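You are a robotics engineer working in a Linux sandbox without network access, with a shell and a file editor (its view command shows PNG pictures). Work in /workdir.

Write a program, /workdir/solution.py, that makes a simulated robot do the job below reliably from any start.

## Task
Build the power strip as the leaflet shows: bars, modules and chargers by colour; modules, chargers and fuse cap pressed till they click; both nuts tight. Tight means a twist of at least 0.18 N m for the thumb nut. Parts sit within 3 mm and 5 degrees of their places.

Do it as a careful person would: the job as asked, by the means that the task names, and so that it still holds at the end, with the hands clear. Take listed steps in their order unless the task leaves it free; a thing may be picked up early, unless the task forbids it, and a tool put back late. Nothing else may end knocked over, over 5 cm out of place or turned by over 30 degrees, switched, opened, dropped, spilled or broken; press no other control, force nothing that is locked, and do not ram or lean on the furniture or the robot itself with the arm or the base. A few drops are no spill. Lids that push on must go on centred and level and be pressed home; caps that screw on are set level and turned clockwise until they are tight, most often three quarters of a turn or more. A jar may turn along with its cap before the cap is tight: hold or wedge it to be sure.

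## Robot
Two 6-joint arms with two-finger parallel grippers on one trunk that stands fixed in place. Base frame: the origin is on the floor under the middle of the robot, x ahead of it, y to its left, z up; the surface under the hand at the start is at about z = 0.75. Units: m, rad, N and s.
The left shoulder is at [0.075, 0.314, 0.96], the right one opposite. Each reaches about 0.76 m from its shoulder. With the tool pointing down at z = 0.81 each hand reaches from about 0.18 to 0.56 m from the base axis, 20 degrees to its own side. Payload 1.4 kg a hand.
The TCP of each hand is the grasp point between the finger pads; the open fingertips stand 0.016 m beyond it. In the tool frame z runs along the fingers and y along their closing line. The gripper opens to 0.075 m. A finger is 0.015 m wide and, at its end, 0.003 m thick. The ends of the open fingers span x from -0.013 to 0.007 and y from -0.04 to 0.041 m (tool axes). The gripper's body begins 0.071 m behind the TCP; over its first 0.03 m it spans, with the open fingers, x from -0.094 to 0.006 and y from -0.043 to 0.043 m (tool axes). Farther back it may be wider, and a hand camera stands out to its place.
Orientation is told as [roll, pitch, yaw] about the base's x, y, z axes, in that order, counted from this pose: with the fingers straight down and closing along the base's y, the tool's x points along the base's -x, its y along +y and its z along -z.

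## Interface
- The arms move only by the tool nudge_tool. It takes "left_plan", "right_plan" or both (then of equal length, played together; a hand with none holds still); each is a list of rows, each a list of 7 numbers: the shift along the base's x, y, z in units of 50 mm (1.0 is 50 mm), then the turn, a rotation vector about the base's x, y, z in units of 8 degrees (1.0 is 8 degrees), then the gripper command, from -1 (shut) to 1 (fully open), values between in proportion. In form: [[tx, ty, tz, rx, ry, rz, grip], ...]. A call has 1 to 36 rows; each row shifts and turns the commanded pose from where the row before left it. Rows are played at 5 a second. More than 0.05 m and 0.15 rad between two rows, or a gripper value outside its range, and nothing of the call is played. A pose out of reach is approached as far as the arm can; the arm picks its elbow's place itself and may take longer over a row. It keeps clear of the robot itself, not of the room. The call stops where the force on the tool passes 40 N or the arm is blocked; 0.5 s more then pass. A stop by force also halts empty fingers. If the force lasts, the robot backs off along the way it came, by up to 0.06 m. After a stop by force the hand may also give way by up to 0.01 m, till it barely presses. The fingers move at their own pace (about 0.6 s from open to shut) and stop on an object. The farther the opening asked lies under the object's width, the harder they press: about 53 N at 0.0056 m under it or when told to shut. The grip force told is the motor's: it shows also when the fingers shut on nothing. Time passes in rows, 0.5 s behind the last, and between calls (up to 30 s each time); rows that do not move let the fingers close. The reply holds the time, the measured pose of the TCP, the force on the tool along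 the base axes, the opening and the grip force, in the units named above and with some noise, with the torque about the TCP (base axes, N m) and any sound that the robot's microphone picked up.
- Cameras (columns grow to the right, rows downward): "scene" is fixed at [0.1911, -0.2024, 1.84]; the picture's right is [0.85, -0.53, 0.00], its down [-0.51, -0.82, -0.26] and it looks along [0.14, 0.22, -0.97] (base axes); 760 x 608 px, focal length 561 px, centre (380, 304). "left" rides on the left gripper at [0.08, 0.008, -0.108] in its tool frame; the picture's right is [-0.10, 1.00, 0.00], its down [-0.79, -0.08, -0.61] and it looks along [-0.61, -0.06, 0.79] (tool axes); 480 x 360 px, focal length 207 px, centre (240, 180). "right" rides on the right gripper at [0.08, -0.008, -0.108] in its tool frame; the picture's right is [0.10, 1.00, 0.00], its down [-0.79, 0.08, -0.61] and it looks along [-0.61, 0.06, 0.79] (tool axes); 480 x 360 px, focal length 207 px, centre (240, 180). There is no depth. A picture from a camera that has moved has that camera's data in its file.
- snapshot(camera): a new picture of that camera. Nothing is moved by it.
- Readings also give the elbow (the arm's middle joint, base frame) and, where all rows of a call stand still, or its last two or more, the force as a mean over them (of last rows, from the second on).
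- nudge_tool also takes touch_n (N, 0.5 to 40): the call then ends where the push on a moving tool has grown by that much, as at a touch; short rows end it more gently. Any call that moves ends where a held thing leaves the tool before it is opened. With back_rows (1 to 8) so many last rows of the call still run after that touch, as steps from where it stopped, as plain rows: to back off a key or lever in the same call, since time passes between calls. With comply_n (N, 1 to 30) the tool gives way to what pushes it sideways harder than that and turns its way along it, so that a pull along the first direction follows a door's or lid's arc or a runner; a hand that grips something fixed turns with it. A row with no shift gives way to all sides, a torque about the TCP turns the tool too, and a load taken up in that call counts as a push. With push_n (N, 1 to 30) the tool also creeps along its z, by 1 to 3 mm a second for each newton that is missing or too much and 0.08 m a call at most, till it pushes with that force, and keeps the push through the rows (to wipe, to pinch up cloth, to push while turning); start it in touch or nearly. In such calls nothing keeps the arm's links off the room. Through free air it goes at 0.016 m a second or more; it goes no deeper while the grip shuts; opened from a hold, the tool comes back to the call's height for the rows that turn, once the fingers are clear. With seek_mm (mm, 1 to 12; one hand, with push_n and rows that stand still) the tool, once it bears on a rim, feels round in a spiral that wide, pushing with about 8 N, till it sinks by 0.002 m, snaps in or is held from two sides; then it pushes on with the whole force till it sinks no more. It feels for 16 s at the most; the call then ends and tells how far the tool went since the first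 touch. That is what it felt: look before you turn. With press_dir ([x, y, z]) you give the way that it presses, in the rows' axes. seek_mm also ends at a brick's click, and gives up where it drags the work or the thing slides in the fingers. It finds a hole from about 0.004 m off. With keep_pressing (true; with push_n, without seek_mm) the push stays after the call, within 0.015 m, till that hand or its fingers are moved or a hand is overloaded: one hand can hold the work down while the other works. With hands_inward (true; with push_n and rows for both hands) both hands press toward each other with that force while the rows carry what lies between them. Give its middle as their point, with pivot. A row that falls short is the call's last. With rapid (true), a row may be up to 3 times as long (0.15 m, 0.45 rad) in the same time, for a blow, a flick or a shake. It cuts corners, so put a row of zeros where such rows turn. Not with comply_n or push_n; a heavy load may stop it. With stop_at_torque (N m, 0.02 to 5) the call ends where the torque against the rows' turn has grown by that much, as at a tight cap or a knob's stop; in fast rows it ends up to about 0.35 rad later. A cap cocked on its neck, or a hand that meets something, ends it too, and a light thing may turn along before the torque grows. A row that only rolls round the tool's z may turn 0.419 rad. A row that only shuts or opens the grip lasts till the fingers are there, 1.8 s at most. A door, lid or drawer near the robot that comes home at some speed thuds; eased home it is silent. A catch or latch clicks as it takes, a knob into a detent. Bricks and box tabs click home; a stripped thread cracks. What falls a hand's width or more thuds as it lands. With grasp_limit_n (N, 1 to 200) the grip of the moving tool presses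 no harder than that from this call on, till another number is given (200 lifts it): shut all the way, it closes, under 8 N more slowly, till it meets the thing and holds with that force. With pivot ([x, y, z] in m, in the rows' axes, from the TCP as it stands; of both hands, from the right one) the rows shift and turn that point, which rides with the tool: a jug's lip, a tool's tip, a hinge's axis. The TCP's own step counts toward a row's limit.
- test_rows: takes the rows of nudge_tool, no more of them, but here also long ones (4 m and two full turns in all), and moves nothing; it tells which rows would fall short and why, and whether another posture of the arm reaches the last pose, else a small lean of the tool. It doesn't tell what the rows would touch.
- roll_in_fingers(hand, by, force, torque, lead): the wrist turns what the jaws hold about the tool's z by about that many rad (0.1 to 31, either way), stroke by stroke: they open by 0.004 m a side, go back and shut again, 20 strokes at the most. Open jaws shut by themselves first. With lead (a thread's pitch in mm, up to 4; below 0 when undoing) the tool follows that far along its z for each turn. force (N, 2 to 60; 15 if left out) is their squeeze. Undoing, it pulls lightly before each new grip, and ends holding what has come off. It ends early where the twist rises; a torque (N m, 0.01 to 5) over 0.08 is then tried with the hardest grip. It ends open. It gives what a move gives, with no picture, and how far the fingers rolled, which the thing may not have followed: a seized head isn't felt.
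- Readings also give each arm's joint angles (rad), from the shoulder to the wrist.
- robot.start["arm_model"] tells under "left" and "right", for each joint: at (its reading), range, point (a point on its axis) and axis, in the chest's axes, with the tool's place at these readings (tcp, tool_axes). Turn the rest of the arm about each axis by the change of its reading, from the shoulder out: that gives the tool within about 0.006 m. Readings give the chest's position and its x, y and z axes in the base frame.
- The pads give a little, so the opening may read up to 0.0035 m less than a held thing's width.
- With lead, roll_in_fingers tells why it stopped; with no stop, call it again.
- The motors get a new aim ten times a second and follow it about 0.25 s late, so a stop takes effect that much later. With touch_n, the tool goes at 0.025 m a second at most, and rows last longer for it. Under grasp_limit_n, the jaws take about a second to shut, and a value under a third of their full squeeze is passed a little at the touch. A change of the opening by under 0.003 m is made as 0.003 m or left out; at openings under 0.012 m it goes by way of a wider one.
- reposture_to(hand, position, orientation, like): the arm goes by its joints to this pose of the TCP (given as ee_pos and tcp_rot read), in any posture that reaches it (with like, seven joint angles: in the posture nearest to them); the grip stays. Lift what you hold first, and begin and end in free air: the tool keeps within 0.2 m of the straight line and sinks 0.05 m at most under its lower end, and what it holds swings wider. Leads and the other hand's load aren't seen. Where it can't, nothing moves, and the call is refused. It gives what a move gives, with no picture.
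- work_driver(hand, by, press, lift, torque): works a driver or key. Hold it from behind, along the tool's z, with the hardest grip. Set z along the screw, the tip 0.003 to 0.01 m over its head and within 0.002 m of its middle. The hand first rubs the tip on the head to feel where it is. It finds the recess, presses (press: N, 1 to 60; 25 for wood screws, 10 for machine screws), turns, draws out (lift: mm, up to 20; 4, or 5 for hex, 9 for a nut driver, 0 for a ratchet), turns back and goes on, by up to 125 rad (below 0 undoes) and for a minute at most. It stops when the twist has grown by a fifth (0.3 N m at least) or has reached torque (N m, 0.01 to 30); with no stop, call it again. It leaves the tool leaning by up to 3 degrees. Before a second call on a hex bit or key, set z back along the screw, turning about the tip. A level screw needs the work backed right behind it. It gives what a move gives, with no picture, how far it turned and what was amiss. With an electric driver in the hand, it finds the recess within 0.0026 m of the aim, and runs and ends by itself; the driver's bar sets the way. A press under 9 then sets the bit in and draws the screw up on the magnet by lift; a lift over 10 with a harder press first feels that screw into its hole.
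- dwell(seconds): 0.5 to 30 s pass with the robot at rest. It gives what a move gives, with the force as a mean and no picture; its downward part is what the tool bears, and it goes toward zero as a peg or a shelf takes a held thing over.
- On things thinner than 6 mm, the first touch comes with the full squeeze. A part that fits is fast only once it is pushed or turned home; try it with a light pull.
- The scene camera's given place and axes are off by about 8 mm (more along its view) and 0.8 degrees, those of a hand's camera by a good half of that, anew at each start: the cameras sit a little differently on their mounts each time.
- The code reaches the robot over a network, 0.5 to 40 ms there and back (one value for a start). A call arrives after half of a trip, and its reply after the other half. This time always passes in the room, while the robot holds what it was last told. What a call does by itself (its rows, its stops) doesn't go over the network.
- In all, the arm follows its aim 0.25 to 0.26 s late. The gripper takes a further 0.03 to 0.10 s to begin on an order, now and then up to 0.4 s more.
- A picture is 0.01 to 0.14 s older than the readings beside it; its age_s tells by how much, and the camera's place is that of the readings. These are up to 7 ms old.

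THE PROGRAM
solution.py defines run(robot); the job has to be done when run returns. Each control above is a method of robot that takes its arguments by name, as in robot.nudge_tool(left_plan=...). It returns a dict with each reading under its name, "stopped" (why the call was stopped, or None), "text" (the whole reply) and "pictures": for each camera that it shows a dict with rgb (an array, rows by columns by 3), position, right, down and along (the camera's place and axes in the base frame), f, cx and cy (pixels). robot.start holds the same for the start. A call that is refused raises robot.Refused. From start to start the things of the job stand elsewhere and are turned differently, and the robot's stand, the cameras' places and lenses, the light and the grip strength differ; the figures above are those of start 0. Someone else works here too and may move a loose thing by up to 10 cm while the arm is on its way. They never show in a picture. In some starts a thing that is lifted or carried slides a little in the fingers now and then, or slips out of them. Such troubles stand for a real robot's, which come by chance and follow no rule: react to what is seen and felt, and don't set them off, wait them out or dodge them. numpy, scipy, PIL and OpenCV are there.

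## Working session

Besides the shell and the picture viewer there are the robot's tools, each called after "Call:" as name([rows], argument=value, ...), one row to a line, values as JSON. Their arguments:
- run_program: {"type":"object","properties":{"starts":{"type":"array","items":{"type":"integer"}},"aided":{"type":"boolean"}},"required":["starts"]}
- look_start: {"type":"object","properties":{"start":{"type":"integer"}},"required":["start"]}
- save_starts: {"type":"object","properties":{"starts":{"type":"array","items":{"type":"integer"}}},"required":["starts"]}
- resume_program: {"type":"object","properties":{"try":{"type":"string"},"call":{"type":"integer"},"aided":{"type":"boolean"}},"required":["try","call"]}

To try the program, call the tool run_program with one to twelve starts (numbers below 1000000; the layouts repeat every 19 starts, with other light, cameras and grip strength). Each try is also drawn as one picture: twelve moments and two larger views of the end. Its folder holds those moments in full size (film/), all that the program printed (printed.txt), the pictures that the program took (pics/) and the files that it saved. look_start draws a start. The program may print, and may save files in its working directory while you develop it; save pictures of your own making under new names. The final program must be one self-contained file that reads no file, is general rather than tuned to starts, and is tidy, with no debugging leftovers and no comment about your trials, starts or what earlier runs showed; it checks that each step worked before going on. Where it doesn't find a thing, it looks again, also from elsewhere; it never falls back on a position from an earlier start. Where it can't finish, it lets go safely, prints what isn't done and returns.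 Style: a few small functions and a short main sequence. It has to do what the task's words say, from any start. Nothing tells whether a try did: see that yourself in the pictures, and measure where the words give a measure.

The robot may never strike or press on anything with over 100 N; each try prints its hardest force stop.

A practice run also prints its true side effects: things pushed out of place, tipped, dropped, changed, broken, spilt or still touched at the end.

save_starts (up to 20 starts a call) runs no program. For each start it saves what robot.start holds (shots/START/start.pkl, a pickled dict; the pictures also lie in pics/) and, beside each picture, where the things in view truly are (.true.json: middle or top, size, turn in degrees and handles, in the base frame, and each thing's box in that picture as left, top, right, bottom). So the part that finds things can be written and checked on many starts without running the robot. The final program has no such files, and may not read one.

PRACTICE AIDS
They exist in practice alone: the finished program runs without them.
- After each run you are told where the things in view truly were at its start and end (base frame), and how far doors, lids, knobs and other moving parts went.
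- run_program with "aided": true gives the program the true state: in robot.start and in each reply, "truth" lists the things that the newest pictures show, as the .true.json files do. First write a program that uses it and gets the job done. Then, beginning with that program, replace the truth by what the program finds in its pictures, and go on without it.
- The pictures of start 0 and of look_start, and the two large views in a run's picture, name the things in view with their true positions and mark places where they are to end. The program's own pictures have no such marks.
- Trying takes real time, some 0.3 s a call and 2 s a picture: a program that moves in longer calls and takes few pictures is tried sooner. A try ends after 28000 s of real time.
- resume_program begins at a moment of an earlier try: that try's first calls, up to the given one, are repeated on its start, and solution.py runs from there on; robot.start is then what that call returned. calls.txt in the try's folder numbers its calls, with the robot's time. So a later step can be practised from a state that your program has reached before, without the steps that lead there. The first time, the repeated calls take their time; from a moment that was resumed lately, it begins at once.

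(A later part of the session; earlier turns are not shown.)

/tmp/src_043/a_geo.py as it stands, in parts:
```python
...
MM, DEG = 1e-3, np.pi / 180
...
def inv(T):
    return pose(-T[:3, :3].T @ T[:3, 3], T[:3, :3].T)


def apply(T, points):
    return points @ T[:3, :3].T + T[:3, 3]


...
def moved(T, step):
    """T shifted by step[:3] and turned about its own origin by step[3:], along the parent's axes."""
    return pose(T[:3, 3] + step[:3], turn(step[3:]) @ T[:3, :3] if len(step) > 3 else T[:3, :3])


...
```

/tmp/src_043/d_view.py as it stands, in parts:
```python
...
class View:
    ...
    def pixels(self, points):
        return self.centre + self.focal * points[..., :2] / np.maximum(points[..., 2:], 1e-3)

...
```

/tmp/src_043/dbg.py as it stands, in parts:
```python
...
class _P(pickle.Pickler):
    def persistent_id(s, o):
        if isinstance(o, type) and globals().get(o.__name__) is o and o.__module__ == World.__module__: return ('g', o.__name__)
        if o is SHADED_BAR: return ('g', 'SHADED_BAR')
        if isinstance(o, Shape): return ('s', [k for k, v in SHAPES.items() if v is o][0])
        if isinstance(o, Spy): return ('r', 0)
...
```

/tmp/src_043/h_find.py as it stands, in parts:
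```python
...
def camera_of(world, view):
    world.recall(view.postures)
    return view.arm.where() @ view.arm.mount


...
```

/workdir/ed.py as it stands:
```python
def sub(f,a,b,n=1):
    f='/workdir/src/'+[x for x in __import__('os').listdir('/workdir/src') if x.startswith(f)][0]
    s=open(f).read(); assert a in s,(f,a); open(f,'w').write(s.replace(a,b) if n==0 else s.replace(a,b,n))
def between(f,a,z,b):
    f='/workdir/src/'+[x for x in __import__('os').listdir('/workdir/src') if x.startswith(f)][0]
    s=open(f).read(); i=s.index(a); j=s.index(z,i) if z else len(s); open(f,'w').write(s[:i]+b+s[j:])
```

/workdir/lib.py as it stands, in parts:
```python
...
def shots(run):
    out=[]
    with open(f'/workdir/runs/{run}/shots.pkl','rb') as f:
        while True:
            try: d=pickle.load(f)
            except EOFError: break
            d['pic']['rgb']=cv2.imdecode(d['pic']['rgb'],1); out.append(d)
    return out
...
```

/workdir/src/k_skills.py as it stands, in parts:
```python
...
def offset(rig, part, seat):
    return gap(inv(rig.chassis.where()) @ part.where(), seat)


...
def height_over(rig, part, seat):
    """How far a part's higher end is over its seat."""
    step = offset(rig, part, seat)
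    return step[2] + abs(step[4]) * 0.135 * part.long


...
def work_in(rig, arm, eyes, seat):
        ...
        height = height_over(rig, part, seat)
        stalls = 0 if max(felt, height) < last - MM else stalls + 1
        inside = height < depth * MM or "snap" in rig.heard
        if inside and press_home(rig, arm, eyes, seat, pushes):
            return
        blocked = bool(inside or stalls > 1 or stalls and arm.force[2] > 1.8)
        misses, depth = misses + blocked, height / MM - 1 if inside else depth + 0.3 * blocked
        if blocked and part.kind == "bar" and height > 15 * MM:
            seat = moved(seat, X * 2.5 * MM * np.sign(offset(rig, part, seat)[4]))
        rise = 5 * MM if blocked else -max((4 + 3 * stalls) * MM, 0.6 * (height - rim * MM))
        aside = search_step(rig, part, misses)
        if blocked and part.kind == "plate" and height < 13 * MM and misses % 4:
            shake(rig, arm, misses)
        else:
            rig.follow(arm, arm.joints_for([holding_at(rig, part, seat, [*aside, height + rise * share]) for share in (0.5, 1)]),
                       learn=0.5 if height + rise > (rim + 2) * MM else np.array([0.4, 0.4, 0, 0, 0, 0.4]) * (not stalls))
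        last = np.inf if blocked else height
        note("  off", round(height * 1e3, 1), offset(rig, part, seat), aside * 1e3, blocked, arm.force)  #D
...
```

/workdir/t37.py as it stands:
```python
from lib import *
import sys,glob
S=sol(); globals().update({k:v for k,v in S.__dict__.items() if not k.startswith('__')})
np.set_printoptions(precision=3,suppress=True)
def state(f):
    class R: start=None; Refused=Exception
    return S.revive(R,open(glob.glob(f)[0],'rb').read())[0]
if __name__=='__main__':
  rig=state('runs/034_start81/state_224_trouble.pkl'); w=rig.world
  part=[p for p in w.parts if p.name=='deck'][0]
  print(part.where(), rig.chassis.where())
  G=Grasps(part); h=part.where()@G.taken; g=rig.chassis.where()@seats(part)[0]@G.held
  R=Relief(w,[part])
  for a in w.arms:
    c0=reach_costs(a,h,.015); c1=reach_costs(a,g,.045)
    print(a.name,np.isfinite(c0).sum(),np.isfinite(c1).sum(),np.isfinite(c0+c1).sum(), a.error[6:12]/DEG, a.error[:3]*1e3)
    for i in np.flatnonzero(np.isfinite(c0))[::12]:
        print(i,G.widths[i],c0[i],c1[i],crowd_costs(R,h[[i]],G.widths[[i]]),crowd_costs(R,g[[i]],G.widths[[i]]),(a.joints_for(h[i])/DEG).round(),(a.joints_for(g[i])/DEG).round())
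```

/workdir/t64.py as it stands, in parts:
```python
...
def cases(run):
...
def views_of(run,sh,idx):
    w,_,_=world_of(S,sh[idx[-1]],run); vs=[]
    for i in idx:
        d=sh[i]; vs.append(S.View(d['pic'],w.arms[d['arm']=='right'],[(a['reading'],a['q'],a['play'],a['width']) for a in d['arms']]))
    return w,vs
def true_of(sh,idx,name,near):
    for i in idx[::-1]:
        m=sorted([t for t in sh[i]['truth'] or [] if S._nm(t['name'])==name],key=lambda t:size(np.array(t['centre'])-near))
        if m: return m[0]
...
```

```bash
cd /workdir && export OMP_NUM_THREADS=1; sed -i "s/        if o is SHADED_BAR: return ('g', 'SHADED_BAR')/        if o is SHADED_BAR: return ('g', 'SHADED_BAR')\n        if o is FALLEN_FUSE: return ('g', 'FALLEN_FUSE')/" src/dbg.py; ./st 043_start160 'install green bar' 400 'route|KEEP|miss' 170 | grep -E "shot|see .* (green bar|chassis)" | sed -n 8,32p; ./st 043_start160 'TROUBLE green bar' 28 '^see|shot|route|KEEP|miss| lag ' 170
```

```text
see left green bar 114 0.85 False [-0.3 -0.3 0.2 -1.2 0.2 -0.5]
#113 shot 54 right
see right chassis 500 0.82 False [-0.4 -0.5 0.8 0. -0.1 0. ]
see right green bar 293 0.74 False [0.7 1.1 -0.1 0.1 0.6 0.9]
#114 shot 55 left
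see left green bar 111 0.85 False [0. 0. 0. 0. 0. 0.]
see left chassis 500 0.95 False [0.4 -0.4 -0.1 0.1 0.1 0.1]
#115 shot 56 left
see left green bar 52 0.88 False [-0.1 -0.2 0.2 -0.1 0. 0.1]
see left chassis 500 0.96 False [0. 0.1 0.1 0. 0. 0. ]
#116 shot 57 right
see right chassis 500 0.85 False [0.1 -0.1 0.2 0. -0. -0. ]
see right green bar 70 0.88 False [0. 0. -0. -0.2 0.3 0.3]
#118 shot 58 left
see left green bar 52 0.92 False [0. 0. 0. 0. 0. 0.]
see left chassis 500 0.96 False [0. 0. 0.1 0.1 0. 0. ]
#119 shot 59 right
see right chassis 500 0.79 False [0.2 0.2 -0.1 -0. 0. 0.1]
see right green bar 70 0.87 False [0. -0.2 0.1 -0.1 0. 0. ]
#121 shot 60 left
see left green bar 51 0.94 False [0. 0. 0. 0. 0. 0.]
see left chassis 500 0.95 False [-0.1 -0.3 0.2 0. 0. -0. ]
#122 shot 61 right
see right chassis 500 0.84 False [0.1 -0. -0.2 0. 0. 0. ]
see right green bar 70 0.9 False [-0. 0. -0. -0. -0.1 -0.1]
TROUBLE green bar it does not go in
 off 50.1 [-1.4 3.5 31.2 0.1 0.1 0.5] [0. 0.] False [0.5 0.1 -0.4]
 off 33.3 [-2.3 4.6 25.1 0.1 -0. 0.7] [0. 0.] False [0. 0.4 -0.3]
 off 25.4 [-0.2 1. 21.7 0. 0.1 0.1] [0. 0.] False [0.5 0.7 -0.8]
 off 21.9 [0. 1.8 18.9 -0. -0.1 0.4] [0. -0.] False [0.9 -0.3 0. ]
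 off 19.7 [0.2 -0.3 15.2 -0.1 0. -0. ] [0. -0.] False [0.1 -0.7 -0.5]
 off 16.6 [0.3 1.1 13.4 0.2 0.1 -0.2] [0. -0.] False [-0.2 0.2 -0.4]
 off 13.7 [-0.7 -1.8 8.3 -0.4 0.3 0.3] [0. -0.] False [-2.1 2.2 -0.3]
 off 9.4 [0.2 -0.1 5.6 -0.1 0. -0.1] [0. -0.] False [-0.4 0. -0.7]
 off 5.8 [0.3 0.2 3.3 0.1 -0.1 0.1] [0. -0.] False [-0.4 0.4 -1.4]
 off [0.9 0. 1.4 0.2 -0.3 -0.1]
PRESSED False 5 [1.2 0.3 0.5 0.5 -0.9 -0.1]
PLACED green bar True [1.4 -0.2 0.5 0.8 -0.3 0.1]
 TRUE green bar est [426.4 -90.7 767.4] 91.7 true {[0.427, -0.089, 0.767], 'yaw': -88.0, 'tilt': 0}
 TRUE chassis est [426.6 -89.2 785.4] -88.4 true {[0.427, -0.088, 0.784], 'yaw': -88.0, 'tilt': 0}
===== install blue bar
way blue bar 5.6506 [(0, 2396, 3)] 4 2
 TRUE blue bar est [514.4 111.1 761.5] 92.7 true {[0.513, 0.11, 0.761], 'yaw': -87.0, 'tilt': 0}
 TRUE blue bar est [513.4 111.7 788.5] 92.5 true {[0.512, 0.111, 0.787], 'yaw': -87.0, 'tilt': 0}
in hand [0.3 -0.1 -1.7 0.3 0.7 0. ] 0.0026
 off 42.7 [-0.3 -2.4 25.2 -0.2 0.4 -0.1] [0. -0.] False [2.4 -1.8 -0.2]
 off 25.4 [-0.2 0. 20.7 -0.1 0.2 0. ] [0. -0.] False [-0.8 1.1 -0.1]
 off 21.0 [-0.3 -0.1 18.4 -0.1 0.1 0. ] [0. -0.] False [0.9 -0.6 -0.9]
 off 18.4 [-1. -0.5 13.4 -0.2 0.1 0.2] [0. -0.] False [-2.4 1.7 -0.1]
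 off 14.1 [0.6 1.9 13.2 0.2 -0. 0. ] [0. -0.] False [-0.4 0.3 0.1]
 off 13.3 [-0.8 -0.2 4.7 -0. 0. -0.2] [0. -0.] False [1. -1. -0.8]
 off 4.5 [-0.8 0.6 1.2 0. 0. 0.2] [0. -0.] False [1. -1.3 0.7]
 off [-0.2 0.3 0.5 0. -0. -0.2]
```

```bash
cd /workdir && python3 - <<'E'
from ed import *
sub('k_','''            seat = moved(seat, X * 2.5 * MM * np.sign(offset(rig, part, seat)[4]))
''','''            step = offset(rig, part, seat)
            seat = moved(seat, X * (step[0] + 2.5 * MM * np.sign(step[4])))
''')
E
./st 043_start167 'DROP red module' 44 '^see|shot|route|KEEP|miss|guess|discover|^#.* r .* at|w 7[45]' 180; grep -h -A2 TURNED runs/043_*/log.txt | grep TURNED | awk '{printf "%s %s %d; ",$2,$3,$4}'
```

```text
DROP red module 8 28 [411.3 195. 837.5] on chassis [-159. 41.2 87.6] 0.0
 TRUE red module est [411.6 195. 851.6] -157.6 true None
 TRUE red module est [411.6 195. 851.6] -157.6 true None
TROUBLE red module dropped
#711 1286.4 l 2 {G: 200} at [411.7 194.9 867.5] lag [1.6 0.6 -1. ] F [0.7 0. 0. ] w 15.1
#712 1287.9 l 5 at [411.7 194.8 911.9] lag [2.9 -0.4 3.9] F [-0.6 0.6 -1. ] w 15.1
way red module 65.6735 [(0, 585, 1)] 1 2
#727 1345.7 l 20 at [446.3 341.7 821.1] lag [2.3 1.9 1.3] F [0.9 0.4 -0.2] w 69.1
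#729 1347.0 l 3 at [443.9 341. 799.3] lag [2.3 1.7 -2.8] F [-1.5 -0.8 0.2] w 58.1
#730 1347.9 l 2 at [446.7 342. 799.6] lag [2.7 1.7 -0.9] F [-0.8 -0.6 -0.7] w 58.1
#732 1349.5 l 4 at [446.9 342. 775.4] lag [-0.2 0.5 -3.1] F [0.1 -0.7 0.1] w 58.1
#733 1350.4 l 2 at [445.2 340.1 775. ] lag [2.3 2.1 -0. ] F [-1.3 0.5 -0.5] w 58.1
#734 1351.4 l 2 at [447.9 341.1 775.6] lag [1.8 2.6 -0.1] F [0.6 0.3 -0.6] w 58.1
#735 1352.3 l 2 at [445.6 340.4 775.1] lag [0.9 2.5 -0.4] F [-0.6 -0.1 0.3] w 58.1
 TRUE red module est [449. 335.7 763.7] -148.1 true None
#737 1353.7 l 2 {G: 200} at [445. 340.6 774.4] lag [1.6 2.2 -0.3] F [-0.2 -0.2 0.1] w 43.2
#738 1355.6 l 7 at [444.1 341.1 806. ] lag [5. 2.6 2.3] F [1.1 -0.1 -2.3] w 43.2
 TRUE red module est [447.2 335. 795.9] -148.1 true {[0.445, 0.335, 0.795], 'yaw': 122.0, 'tilt': 179}
in hand [-0.9 -0.3 -0.8 -0.4 -0.6 0.4] 0.0432
#740 1360.3 l 18 at [238.9 356.6 799.1] lag [0. 1.9 0.4] F [-0.7 -0.1 0.2] w 43.2
#742 1361.5 l 3 at [236.9 355.3 783.6] lag [2.3 1.1 -1.4] F [-1.1 0.5 -0.1] w 43.2
#743 1362.6 l 3 at [239.8 355.6 777.9] lag [5. 2.2 -6.1] F [0.9 0.2 0.8] w 43.2
#744 1363.7 l 2 {G: 200} at [239.8 355.4 775.7] lag [5. 2.1 -4. ] F [-0.2 0.4 0.7] w 58.1
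#745 1365.3 l 5 at [241.3 355.4 821.8] lag [2. 2.3 1.5] F [0.4 0. -1.5] w 58.1
TURNED red module 95.5549
way red module 49.4151 [(0, 588, 1)] 1 2
#752 1385.7 l 14 at [240.3 357.2 835.8] lag [1.4 2.3 -0.7] F [-1.3 -0.2 0.1] w 69.1
#754 1386.9 l 3 at [237.2 356.2 815.2] lag [1.8 1.2 -2.2] F [0. -0.4 2. ] w 58.1
#755 1387.8 l 2 at [238.2 356. 814.8] lag [4. 1.4 -0.3] F [-0.8 -0.7 0.4] w 58.1
#757 1389.5 l 5 at [238.8 355.7 776.7] lag [1.4 1.3 -1.4] F [-0.8 -0.1 1.1] w 58.1
 TRUE red module est [230.6 355.9 769.7] -90.6 true {[0.23, 0.354, 0.771], 'yaw': 180.0, 'tilt': 96}
#759 1390.8 l 2 {G: 200} at [238.5 356.3 776.2] lag [1.5 0.9 -1.3] F [1. 0.2 0.7] w 43.2
#760 1392.7 l 7 at [240.6 356.4 806.2] lag [3.4 1.9 2.2] F [-1.1 0.1 -1.3] w 43.2
 TRUE red module est [232.5 356.3 800. ] -90.5 true {[0.232, 0.355, 0.801], 'yaw': -178.0, 'tilt': 96}
in hand [0.3 -0.2 -2.1 0.1 -0.2 -0.3] 0.0432
#762 1395.5 l 9 at [240. 355.2 797.6] lag [1.2 2.1 0.4] F [-1.1 0.3 0. ] w 43.2
#764 1396.7 l 3 at [237.9 354.6 781.8] lag [0.7 2. -0.3] F [0.1 0.3 0.2] w 43.2
#765 1397.9 l 3 at [241.1 355.7 776.1] lag [4. 2.1 -4.5] F [-1.3 -1. 2. ] w 43.2
#766 1399.0 l 2 {G: 200} at [242. 355.7 773.3] lag [3.2 2.2 -1.7] F [-0.6 -0.4 0.6] w 58.1
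#767 1400.5 l 5 at [243.3 356. 819.1] lag [2.5 2.2 2.1] F [-0.7 0. -0.9] w 58.1
TURNED red module 80.2498
way red module 50.1254 [(0, 876, 1)] 1 2
#774 1421.1 l 14 at [240.4 355.8 837.2] lag [1.8 2.3 -0.5] F [-0.7 0. 0.5] w 69.1
#776 1422.3 l 3 at [238.7 354.6 816.2] lag [1.5 2.1 -1.5] F [-0.2 0.3 0.7] w 58.1
black module 109; black module 29; grey module 90; grey module 25; end block 39; black module 89; black module 24; blue module 95; blue module 29; end block 10; thumb nut 99; thumb nut 9; thumb nut 15; black module 20; green module 100; green module 24; thumb nut 58; thumb nut 100; thumb nut 10; red module 95; red module 80; red module 79; red module 86; red module 85; red module 85; red module 80; red module 80; red module 81; red module 86; red module 85; red module 84; red module 83; red module 85; red module 80; red module 82; red module 85; red module 85; red module 80; red module 85; red module 80; red module 80; red module 78; red module 99; red module 79; red module 79; red module 81; red module 65; red module 84; red module 78; red module 80; red module 84; red module 101; red module 80; red module 80; red module 85; red module 99; red module 77; red module 100; red module 80; red module 86; red module 60; thumb nut 104; thumb nut 10; thumb nut 10; 
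```

```bash
cd /workdir && ./st 043_start164 'DROP green module' 30 '^see|shot|route|KEEP|miss|guess|discover|^#' 150; ./st 043_start167 'DROP grey module' 24 '^see|shot|route|KEEP|miss|discover|^#|guess.* 0\.[0-5][0-9]*$|guess.* -?0\.0[0-9]*$' 150
```

```text
DROP green module 6 37 [446.2 153.1 810.6] on chassis [-173.2 72. 60.8] 0.0
 TRUE green module est [446.3 152.8 824.7] -30.5 true {[0.494, 0.183, 0.766], 'yaw': -22.0, 'tilt': 0}
 TRUE green module est [446.3 152.8 824.7] -30.5 true {[0.494, 0.183, 0.766], 'yaw': -22.0, 'tilt': 0}
TROUBLE green module dropped
way green module 8.5314 [(0, 84, 14), (0, 93, 2)] 2 4
 TRUE green module est [496.7 185.6 766.8] 158.0 true {[0.494, 0.183, 0.766], 'yaw': -22.0, 'tilt': 0}
 TRUE green module est [496.1 186.4 794.2] 158.2 true {[0.494, 0.184, 0.793], 'yaw': -22.0, 'tilt': 0}
in hand [-0.1 0. -0.4 0.1 -0.2 -0.1] 0.039
way green module 8.5197 [(0, 84, 14), (0, 93, 2)] 2 4
 TRUE green module est [404.6 228.3 764. ] 164.6 true {[0.401, 0.226, 0.764], 'yaw': -15.0, 'tilt': 0}
 TRUE green module est [404.8 227.7 792.4] 164.7 true {[0.401, 0.226, 0.792], 'yaw': -15.0, 'tilt': 0}
in hand [-0. 0.2 -0. -0.4 -0.2 -0.3] 0.039
way green module 8.5383 [(0, 84, 14), (0, 93, 2)] 2 4
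 TRUE green module est [404.7 230.3 764. ] 165.1 true {[0.401, 0.228, 0.764], 'yaw': -15.0, 'tilt': 0}
 TRUE green module est [405.5 230.2 793.4] 165.3 true {[0.402, 0.228, 0.793], 'yaw': -15.0, 'tilt': 0}
in hand [0.7 0.1 -0.6 0. -0.1 -0.2] 0.039
way green module 8.5345 [(0, 84, 14), (0, 93, 2)] 2 4
 TRUE green module est [404.5 229.4 764. ] 164.4 true {[0.401, 0.227, 0.764], 'yaw': -15.0, 'tilt': 0}
 TRUE green module est [404.6 229.2 793.3] 164.9 true {[0.401, 0.227, 0.793], 'yaw': -15.0, 'tilt': 0}
in hand [-0.3 0.1 -1.3 -0.1 -0.2 -0.3] 0.039
way green module 8.5362 [(0, 84, 14), (0, 93, 2)] 2 4
 TRUE green module est [405.7 227.8 764.1] 165.4 true {[0.402, 0.225, 0.764], 'yaw': -14.0, 'tilt': 0}
 TRUE green module est [405.2 227.3 793.2] 165.4 true {[0.402, 0.225, 0.793], 'yaw': -15.0, 'tilt': 0}
in hand [-0.5 0.1 -1.4 -0.2 -0.1 -0.3] 0.039
way green module 8.5475 [(0, 84, 14), (0, 93, 2)] 2 5
 TRUE green module est [404.2 229.7 763.9] 164.7 true {[0.401, 0.227, 0.764], 'yaw': -15.0, 'tilt': 0}
 TRUE green module est [404.5 230. 793.6] 165.0 true {[0.401, 0.228, 0.793], 'yaw': -15.0, 'tilt': 0}
in hand [-0.2 0.1 -0.3 -0.1 -0.3 -0.2] 0.039
TROUBLE green module it cannot be taken the right way round
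way green module 8.8757 [(0, 364, 5), (0, 23, 1)] 2 3
DROP grey module 9 15 [380.6 150.6 833.6] on chassis [-115.5 7.7 83.7] 0.0
 TRUE grey module est [380.5 150.6 848.9] 95.3 true {[0.479, 0.219, 0.773], 'yaw': -124.0, 'tilt': 96}
 TRUE grey module est [380.5 150.6 848.9] 95.3 true {[0.479, 0.219, 0.773], 'yaw': -124.0, 'tilt': 96}
TROUBLE grey module dropped
guess grey module [385.6 164.2 764. ] [-0.1 -0.6 0.8] 0.6475
guess grey module [189.7 -466.3 782.7] [-0.5 0. -0.9] 0.6022
TROUBLE grey module it was not found
guess grey module [174.2 -474. 798.7] [0.9 0.2 -0.4] 0.6196
way grey module 73.9468 [(1, 300, 1)] 1 2
 TRUE grey module est [176.4 -448.1 793.7] 123.6 true {[0.479, 0.219, 0.773], 'yaw': -124.0, 'tilt': 96}
TROUBLE grey module the fingers did not close on it
way grey module 141.0711 [(1, 300, 1)] 1 2
 TRUE grey module est [164.9 -441.6 793.5] 137.4 true {[0.479, 0.219, 0.773], 'yaw': -124.0, 'tilt': 96}
TROUBLE grey module the fingers did not close on it
way grey module 150.9883 [(1, 300, 1)] 1 2
 TRUE grey module est [157.5 -450.5 793.4] 141.7 true {[0.479, 0.219, 0.773], 'yaw': -124.0, 'tilt': 96}
TROUBLE grey module the fingers did not close on it
way grey module 96.1123 [(1, 299, 1)] 1 2
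TROUBLE grey module it is not where it was
guess grey module [215.6 -435.2 825.7] [0.5 0.8 0.1] 0.625
TROUBLE grey module it was not found
guess grey module [210. -410. 772.] [0. 1. 0.] 0.7041
guess grey module [189. -468.6 773.7] [-1. 0.1 -0.2] 0.7117
guess grey module [182. -339. 760.8] [0.1 1. -0.1] 0.6798
```

```bash
cd /workdir && export OMP_NUM_THREADS=1 && cat > t65.py <<'E'
from t64 import *
rows=[]
for r in sys.argv[2:]:
  for run,name,call,idx,tr in cases(r):
    if name!=sys.argv[1]: continue
    sh=shots(run); idx=list(range(idx[0],min(idx[0]+7,len(sh)))); w,vs=views_of(run,sh,idx); c=np.array((true_of(sh,idx[:4],name,tr[0]['centre']) or tr[0])['centre']); ims=[]
    for i,v in zip(idx,vs):
        px=v.pixels(apply(inv(camera_of(w,v)),c)); im=np.asarray(sh[i]['pic']['rgb'])
        ims.append(cv2.resize(cv2.getRectSubPix(im,(70,70),tuple(map(float,px))),None,fx=3,fy=3,interpolation=cv2.INTER_CUBIC))
    rows.append(np.hstack((ims+[ims[0]*0]*7)[:7]))
cv2.imwrite('v/a.png',np.vstack(rows)[...,::-1])
E
python3 t65.py fuse 043_start154 043_start160 043_start165 043_start167
```

```text
(no output)
```

View /workdir/v/a.png

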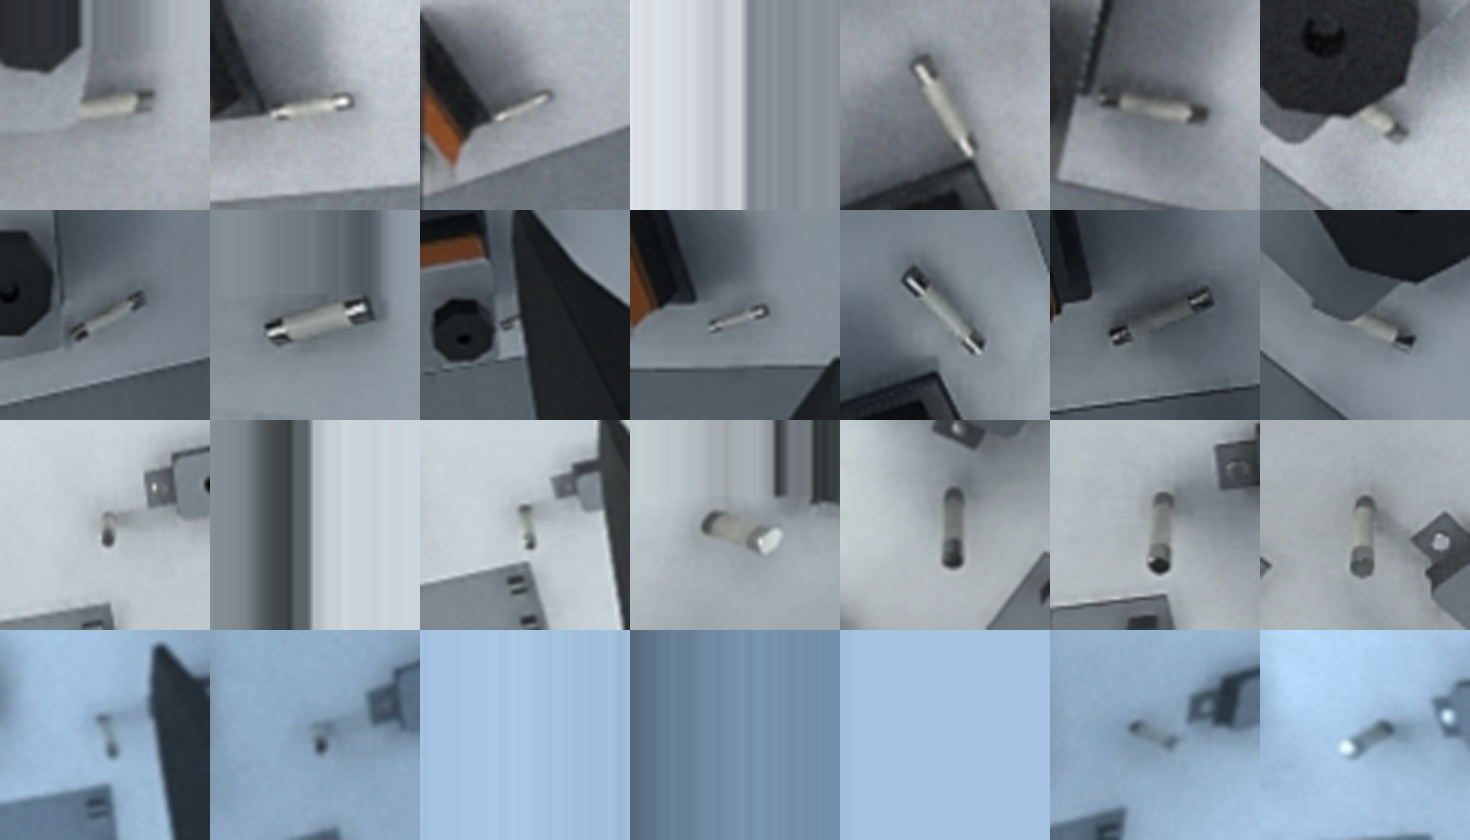

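```bash
cd /workdir && export OMP_NUM_THREADS=1 && for c in "152 green" "156 green" "156 blue" "162 green"; do set -- $c; echo == $c; ./st 041_start$1 "DROP $2 bar" 14 '^see|shot|route|KEEP|miss|discover|^#|guess' 130 | uniq -c | sed 's/^ *1 //'; done; ./st 041_start165 "DROP face" 10 '^see|shot|route|KEEP|miss|discover|^#|guess' 130 | uniq -c
```

```text
== 152 green
DROP green bar 23 33 [405.7 162. 819.9] on chassis [-37.8 23.2 70. ] 0.0
      2  TRUE green bar est [405.7 162. 819.9] -45.8 true {[0.423, 0.182, 0.769], 'yaw': 146.0, 'tilt': 95}
TROUBLE green bar dropped
way green bar 11.0023 [(0, 2363, 1)] 1 2
 TRUE green bar est [420.3 184. 770. ] 145.8 true {[0.423, 0.182, 0.769], 'yaw': 146.0, 'tilt': 95}
 TRUE green bar est [419.8 184.5 796.7] 145.9 true {[0.421, 0.183, 0.79], 'yaw': 146.0, 'tilt': 92}
in hand [-1.1 0.5 -2.1 -0.1 3.6 -0.5] 0.0177
TROUBLE green bar the arm was stopped
way green bar 13.0027 [(0, 2363, 1)] 1 2
 TRUE green bar est [439.9 161.3 768.6] 123.0 true {[0.443, 0.16, 0.767], 'yaw': 123.0, 'tilt': 93}
 TRUE green bar est [437.2 162.6 795.2] 123.2 true {[0.44, 0.162, 0.789], 'yaw': 123.0, 'tilt': 94}
in hand [0.7 -0.2 -1.8 0.6 4.3 0.3] 0.0175
TROUBLE green bar the arm was stopped
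== 156 green
DROP green bar 9 16 [436.6 161.5 821.2] on chassis [-42.6 52.4 71.2] 0.0
      2  TRUE green bar est [436.6 161.5 821.2] 91.6 true {[0.484, 0.215, 0.753], 'yaw': -88.0, 'tilt': 90}
TROUBLE green bar dropped
      5 TROUBLE green bar no hand can bring it to its place
FAILED green bar
===== install blue bar
way blue bar 3.3984 [(0, 2392, 3)] 4 2
 TRUE blue bar est [466.7 304.4 761.4] 92.4 true {[0.463, 0.31, 0.761], 'yaw': -87.0, 'tilt': 0}
 TRUE blue bar est [464.4 304.2 789. ] 91.9 true {[0.461, 0.309, 0.788], 'yaw': -88.0, 'tilt': 0}
== 156 blue
DROP blue bar 13 14 [404.6 117. 813.6] on chassis [0.8 19.7 63.7] 0.0
      2  TRUE blue bar est [404.6 117. 813.6] 91.6 true {[0.435, 0.16, 0.751], 'yaw': -88.0, 'tilt': 90}
TROUBLE blue bar dropped
      5 TROUBLE blue bar no hand can bring it to its place
FAILED blue bar
===== install deck
way deck 7.6401 [(1, 163, 1)] 1 2
 TRUE deck est [560.2 -53.2 766.4] -87.0 true {[0.56, -0.044, 0.766], 'yaw': -86.0, 'tilt': 0}
 TRUE deck est [558. -54.7 792.5] -87.0 true {[0.557, -0.047, 0.791], 'yaw': -86.0, 'tilt': 1}
== 162 green
DROP green bar 8 11 [599.3 192.3 814. ] on chassis [-62.2 115.9 64. ] 0.0
      2  TRUE green bar est [599.3 192.3 814. ] 86.0 true {[0.635, 0.223, 0.762], 'yaw': -98.0, 'tilt': 91}
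TROUBLE green bar dropped
way green bar 48.9707 [(0, 1900, 1)] 1 2
 TRUE green bar est [634.2 225.8 762.2] 82.6 true {[0.635, 0.223, 0.762], 'yaw': -98.0, 'tilt': 91}
TROUBLE green bar the fingers did not close on it
way green bar 55.651 [(0, 1900, 1)] 1 2
TROUBLE green bar the hand cannot get there
      3 TROUBLE green bar no hand can bring it to its place
FAILED green bar
===== install blue bar
      1 DROP face plate 6 15 [343.3 -18.3 854.7] on chassis [-11.7 -45. 104.7] 0.0
      2  TRUE face plate est [343.3 -18.3 856.7] 92.4 true {[0.316, -0.021, 0.759], 'yaw': -88.0, 'tilt': 14}
      1 TROUBLE face plate dropped
      5 TROUBLE face plate no hand can bring it to its place
      1 FAILED face plate
```

```bash
cd /workdir && diff -r src /tmp/src_043 | head -30; ./st 041_start152 "DROP green bar" 40 '^see|shot|KEEP|miss|discover|guess|w 1[45]\.' 200 | sed -n 5,24p
```

```text
diff -r src/dbg.py /tmp/src_043/dbg.py
39d38
<         if o is FALLEN_FUSE: return ('g', 'FALLEN_FUSE')
diff -r src/k_skills.py /tmp/src_043/k_skills.py
407,408c407
<             step = offset(rig, part, seat)
<             seat = moved(seat, X * (step[0] + 2.5 * MM * np.sign(step[4])))
---
>             seat = moved(seat, X * 2.5 * MM * np.sign(offset(rig, part, seat)[4]))
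route left 10 0.0 0.0973
route left 9 0.0 0.126
route left 11 0.0 0.15
route left 7 0.0 0.1572
way green bar 11.0023 [(0, 2363, 1)] 1 2
route left 11 0.0 0.0337
#123 221.4 l 13 at [385.5 212.1 832.8] lag [0.4 -0.1 1. ] F [1.7 0. -0.5] w 43.0
#125 222.9 l 3 at [384.1 209.8 812. ] lag [-0.8 0.2 -1.6] F [0.4 0.6 0. ] w 32.0
#127 224.4 l 3 at [384.8 209.5 791.7] lag [-1.5 0.6 -2.1] F [0.2 0.6 -0.6] w 32.0
 TRUE green bar est [420.3 184. 770. ] 145.8 true {[0.423, 0.182, 0.769], 'yaw': 146.0, 'tilt': 95}
#129 226.6 l 2 {G: 15} at [383.6 208.8 789.3] lag [-0.6 0.3 -0. ] F [-0.1 -0.4 0.3] w 17.7
#130 228.6 l 7 at [383. 209.3 816.9] lag [3.1 0.5 6.7] F [-0.5 -0.8 -0.3] w 17.7
 TRUE green bar est [419.8 184.5 796.7] 145.9 true {[0.421, 0.183, 0.79], 'yaw': 146.0, 'tilt': 92}
in hand [-1.1 0.5 -2.1 -0.1 3.6 -0.5] 0.0177
route left 17 0.0368 0.0353
#133 231.4 l 20 at [408.1 116.5 854.5] lag [0.7 -0.5 0.8] F [-0.6 0.3 -0.2] w 0.0 stopped in row 9 (left hand): the held thing left the tool
TROUBLE green bar the arm was stopped
route left 21 0.0 0.1154
route right 22 0.0 0.0937
#137 245.4 r 24 at [301.8 -71.1 913.5] lag [1.6 1.6 -2.2] F [-0.8 -0.6 0.1] w 20.1
```

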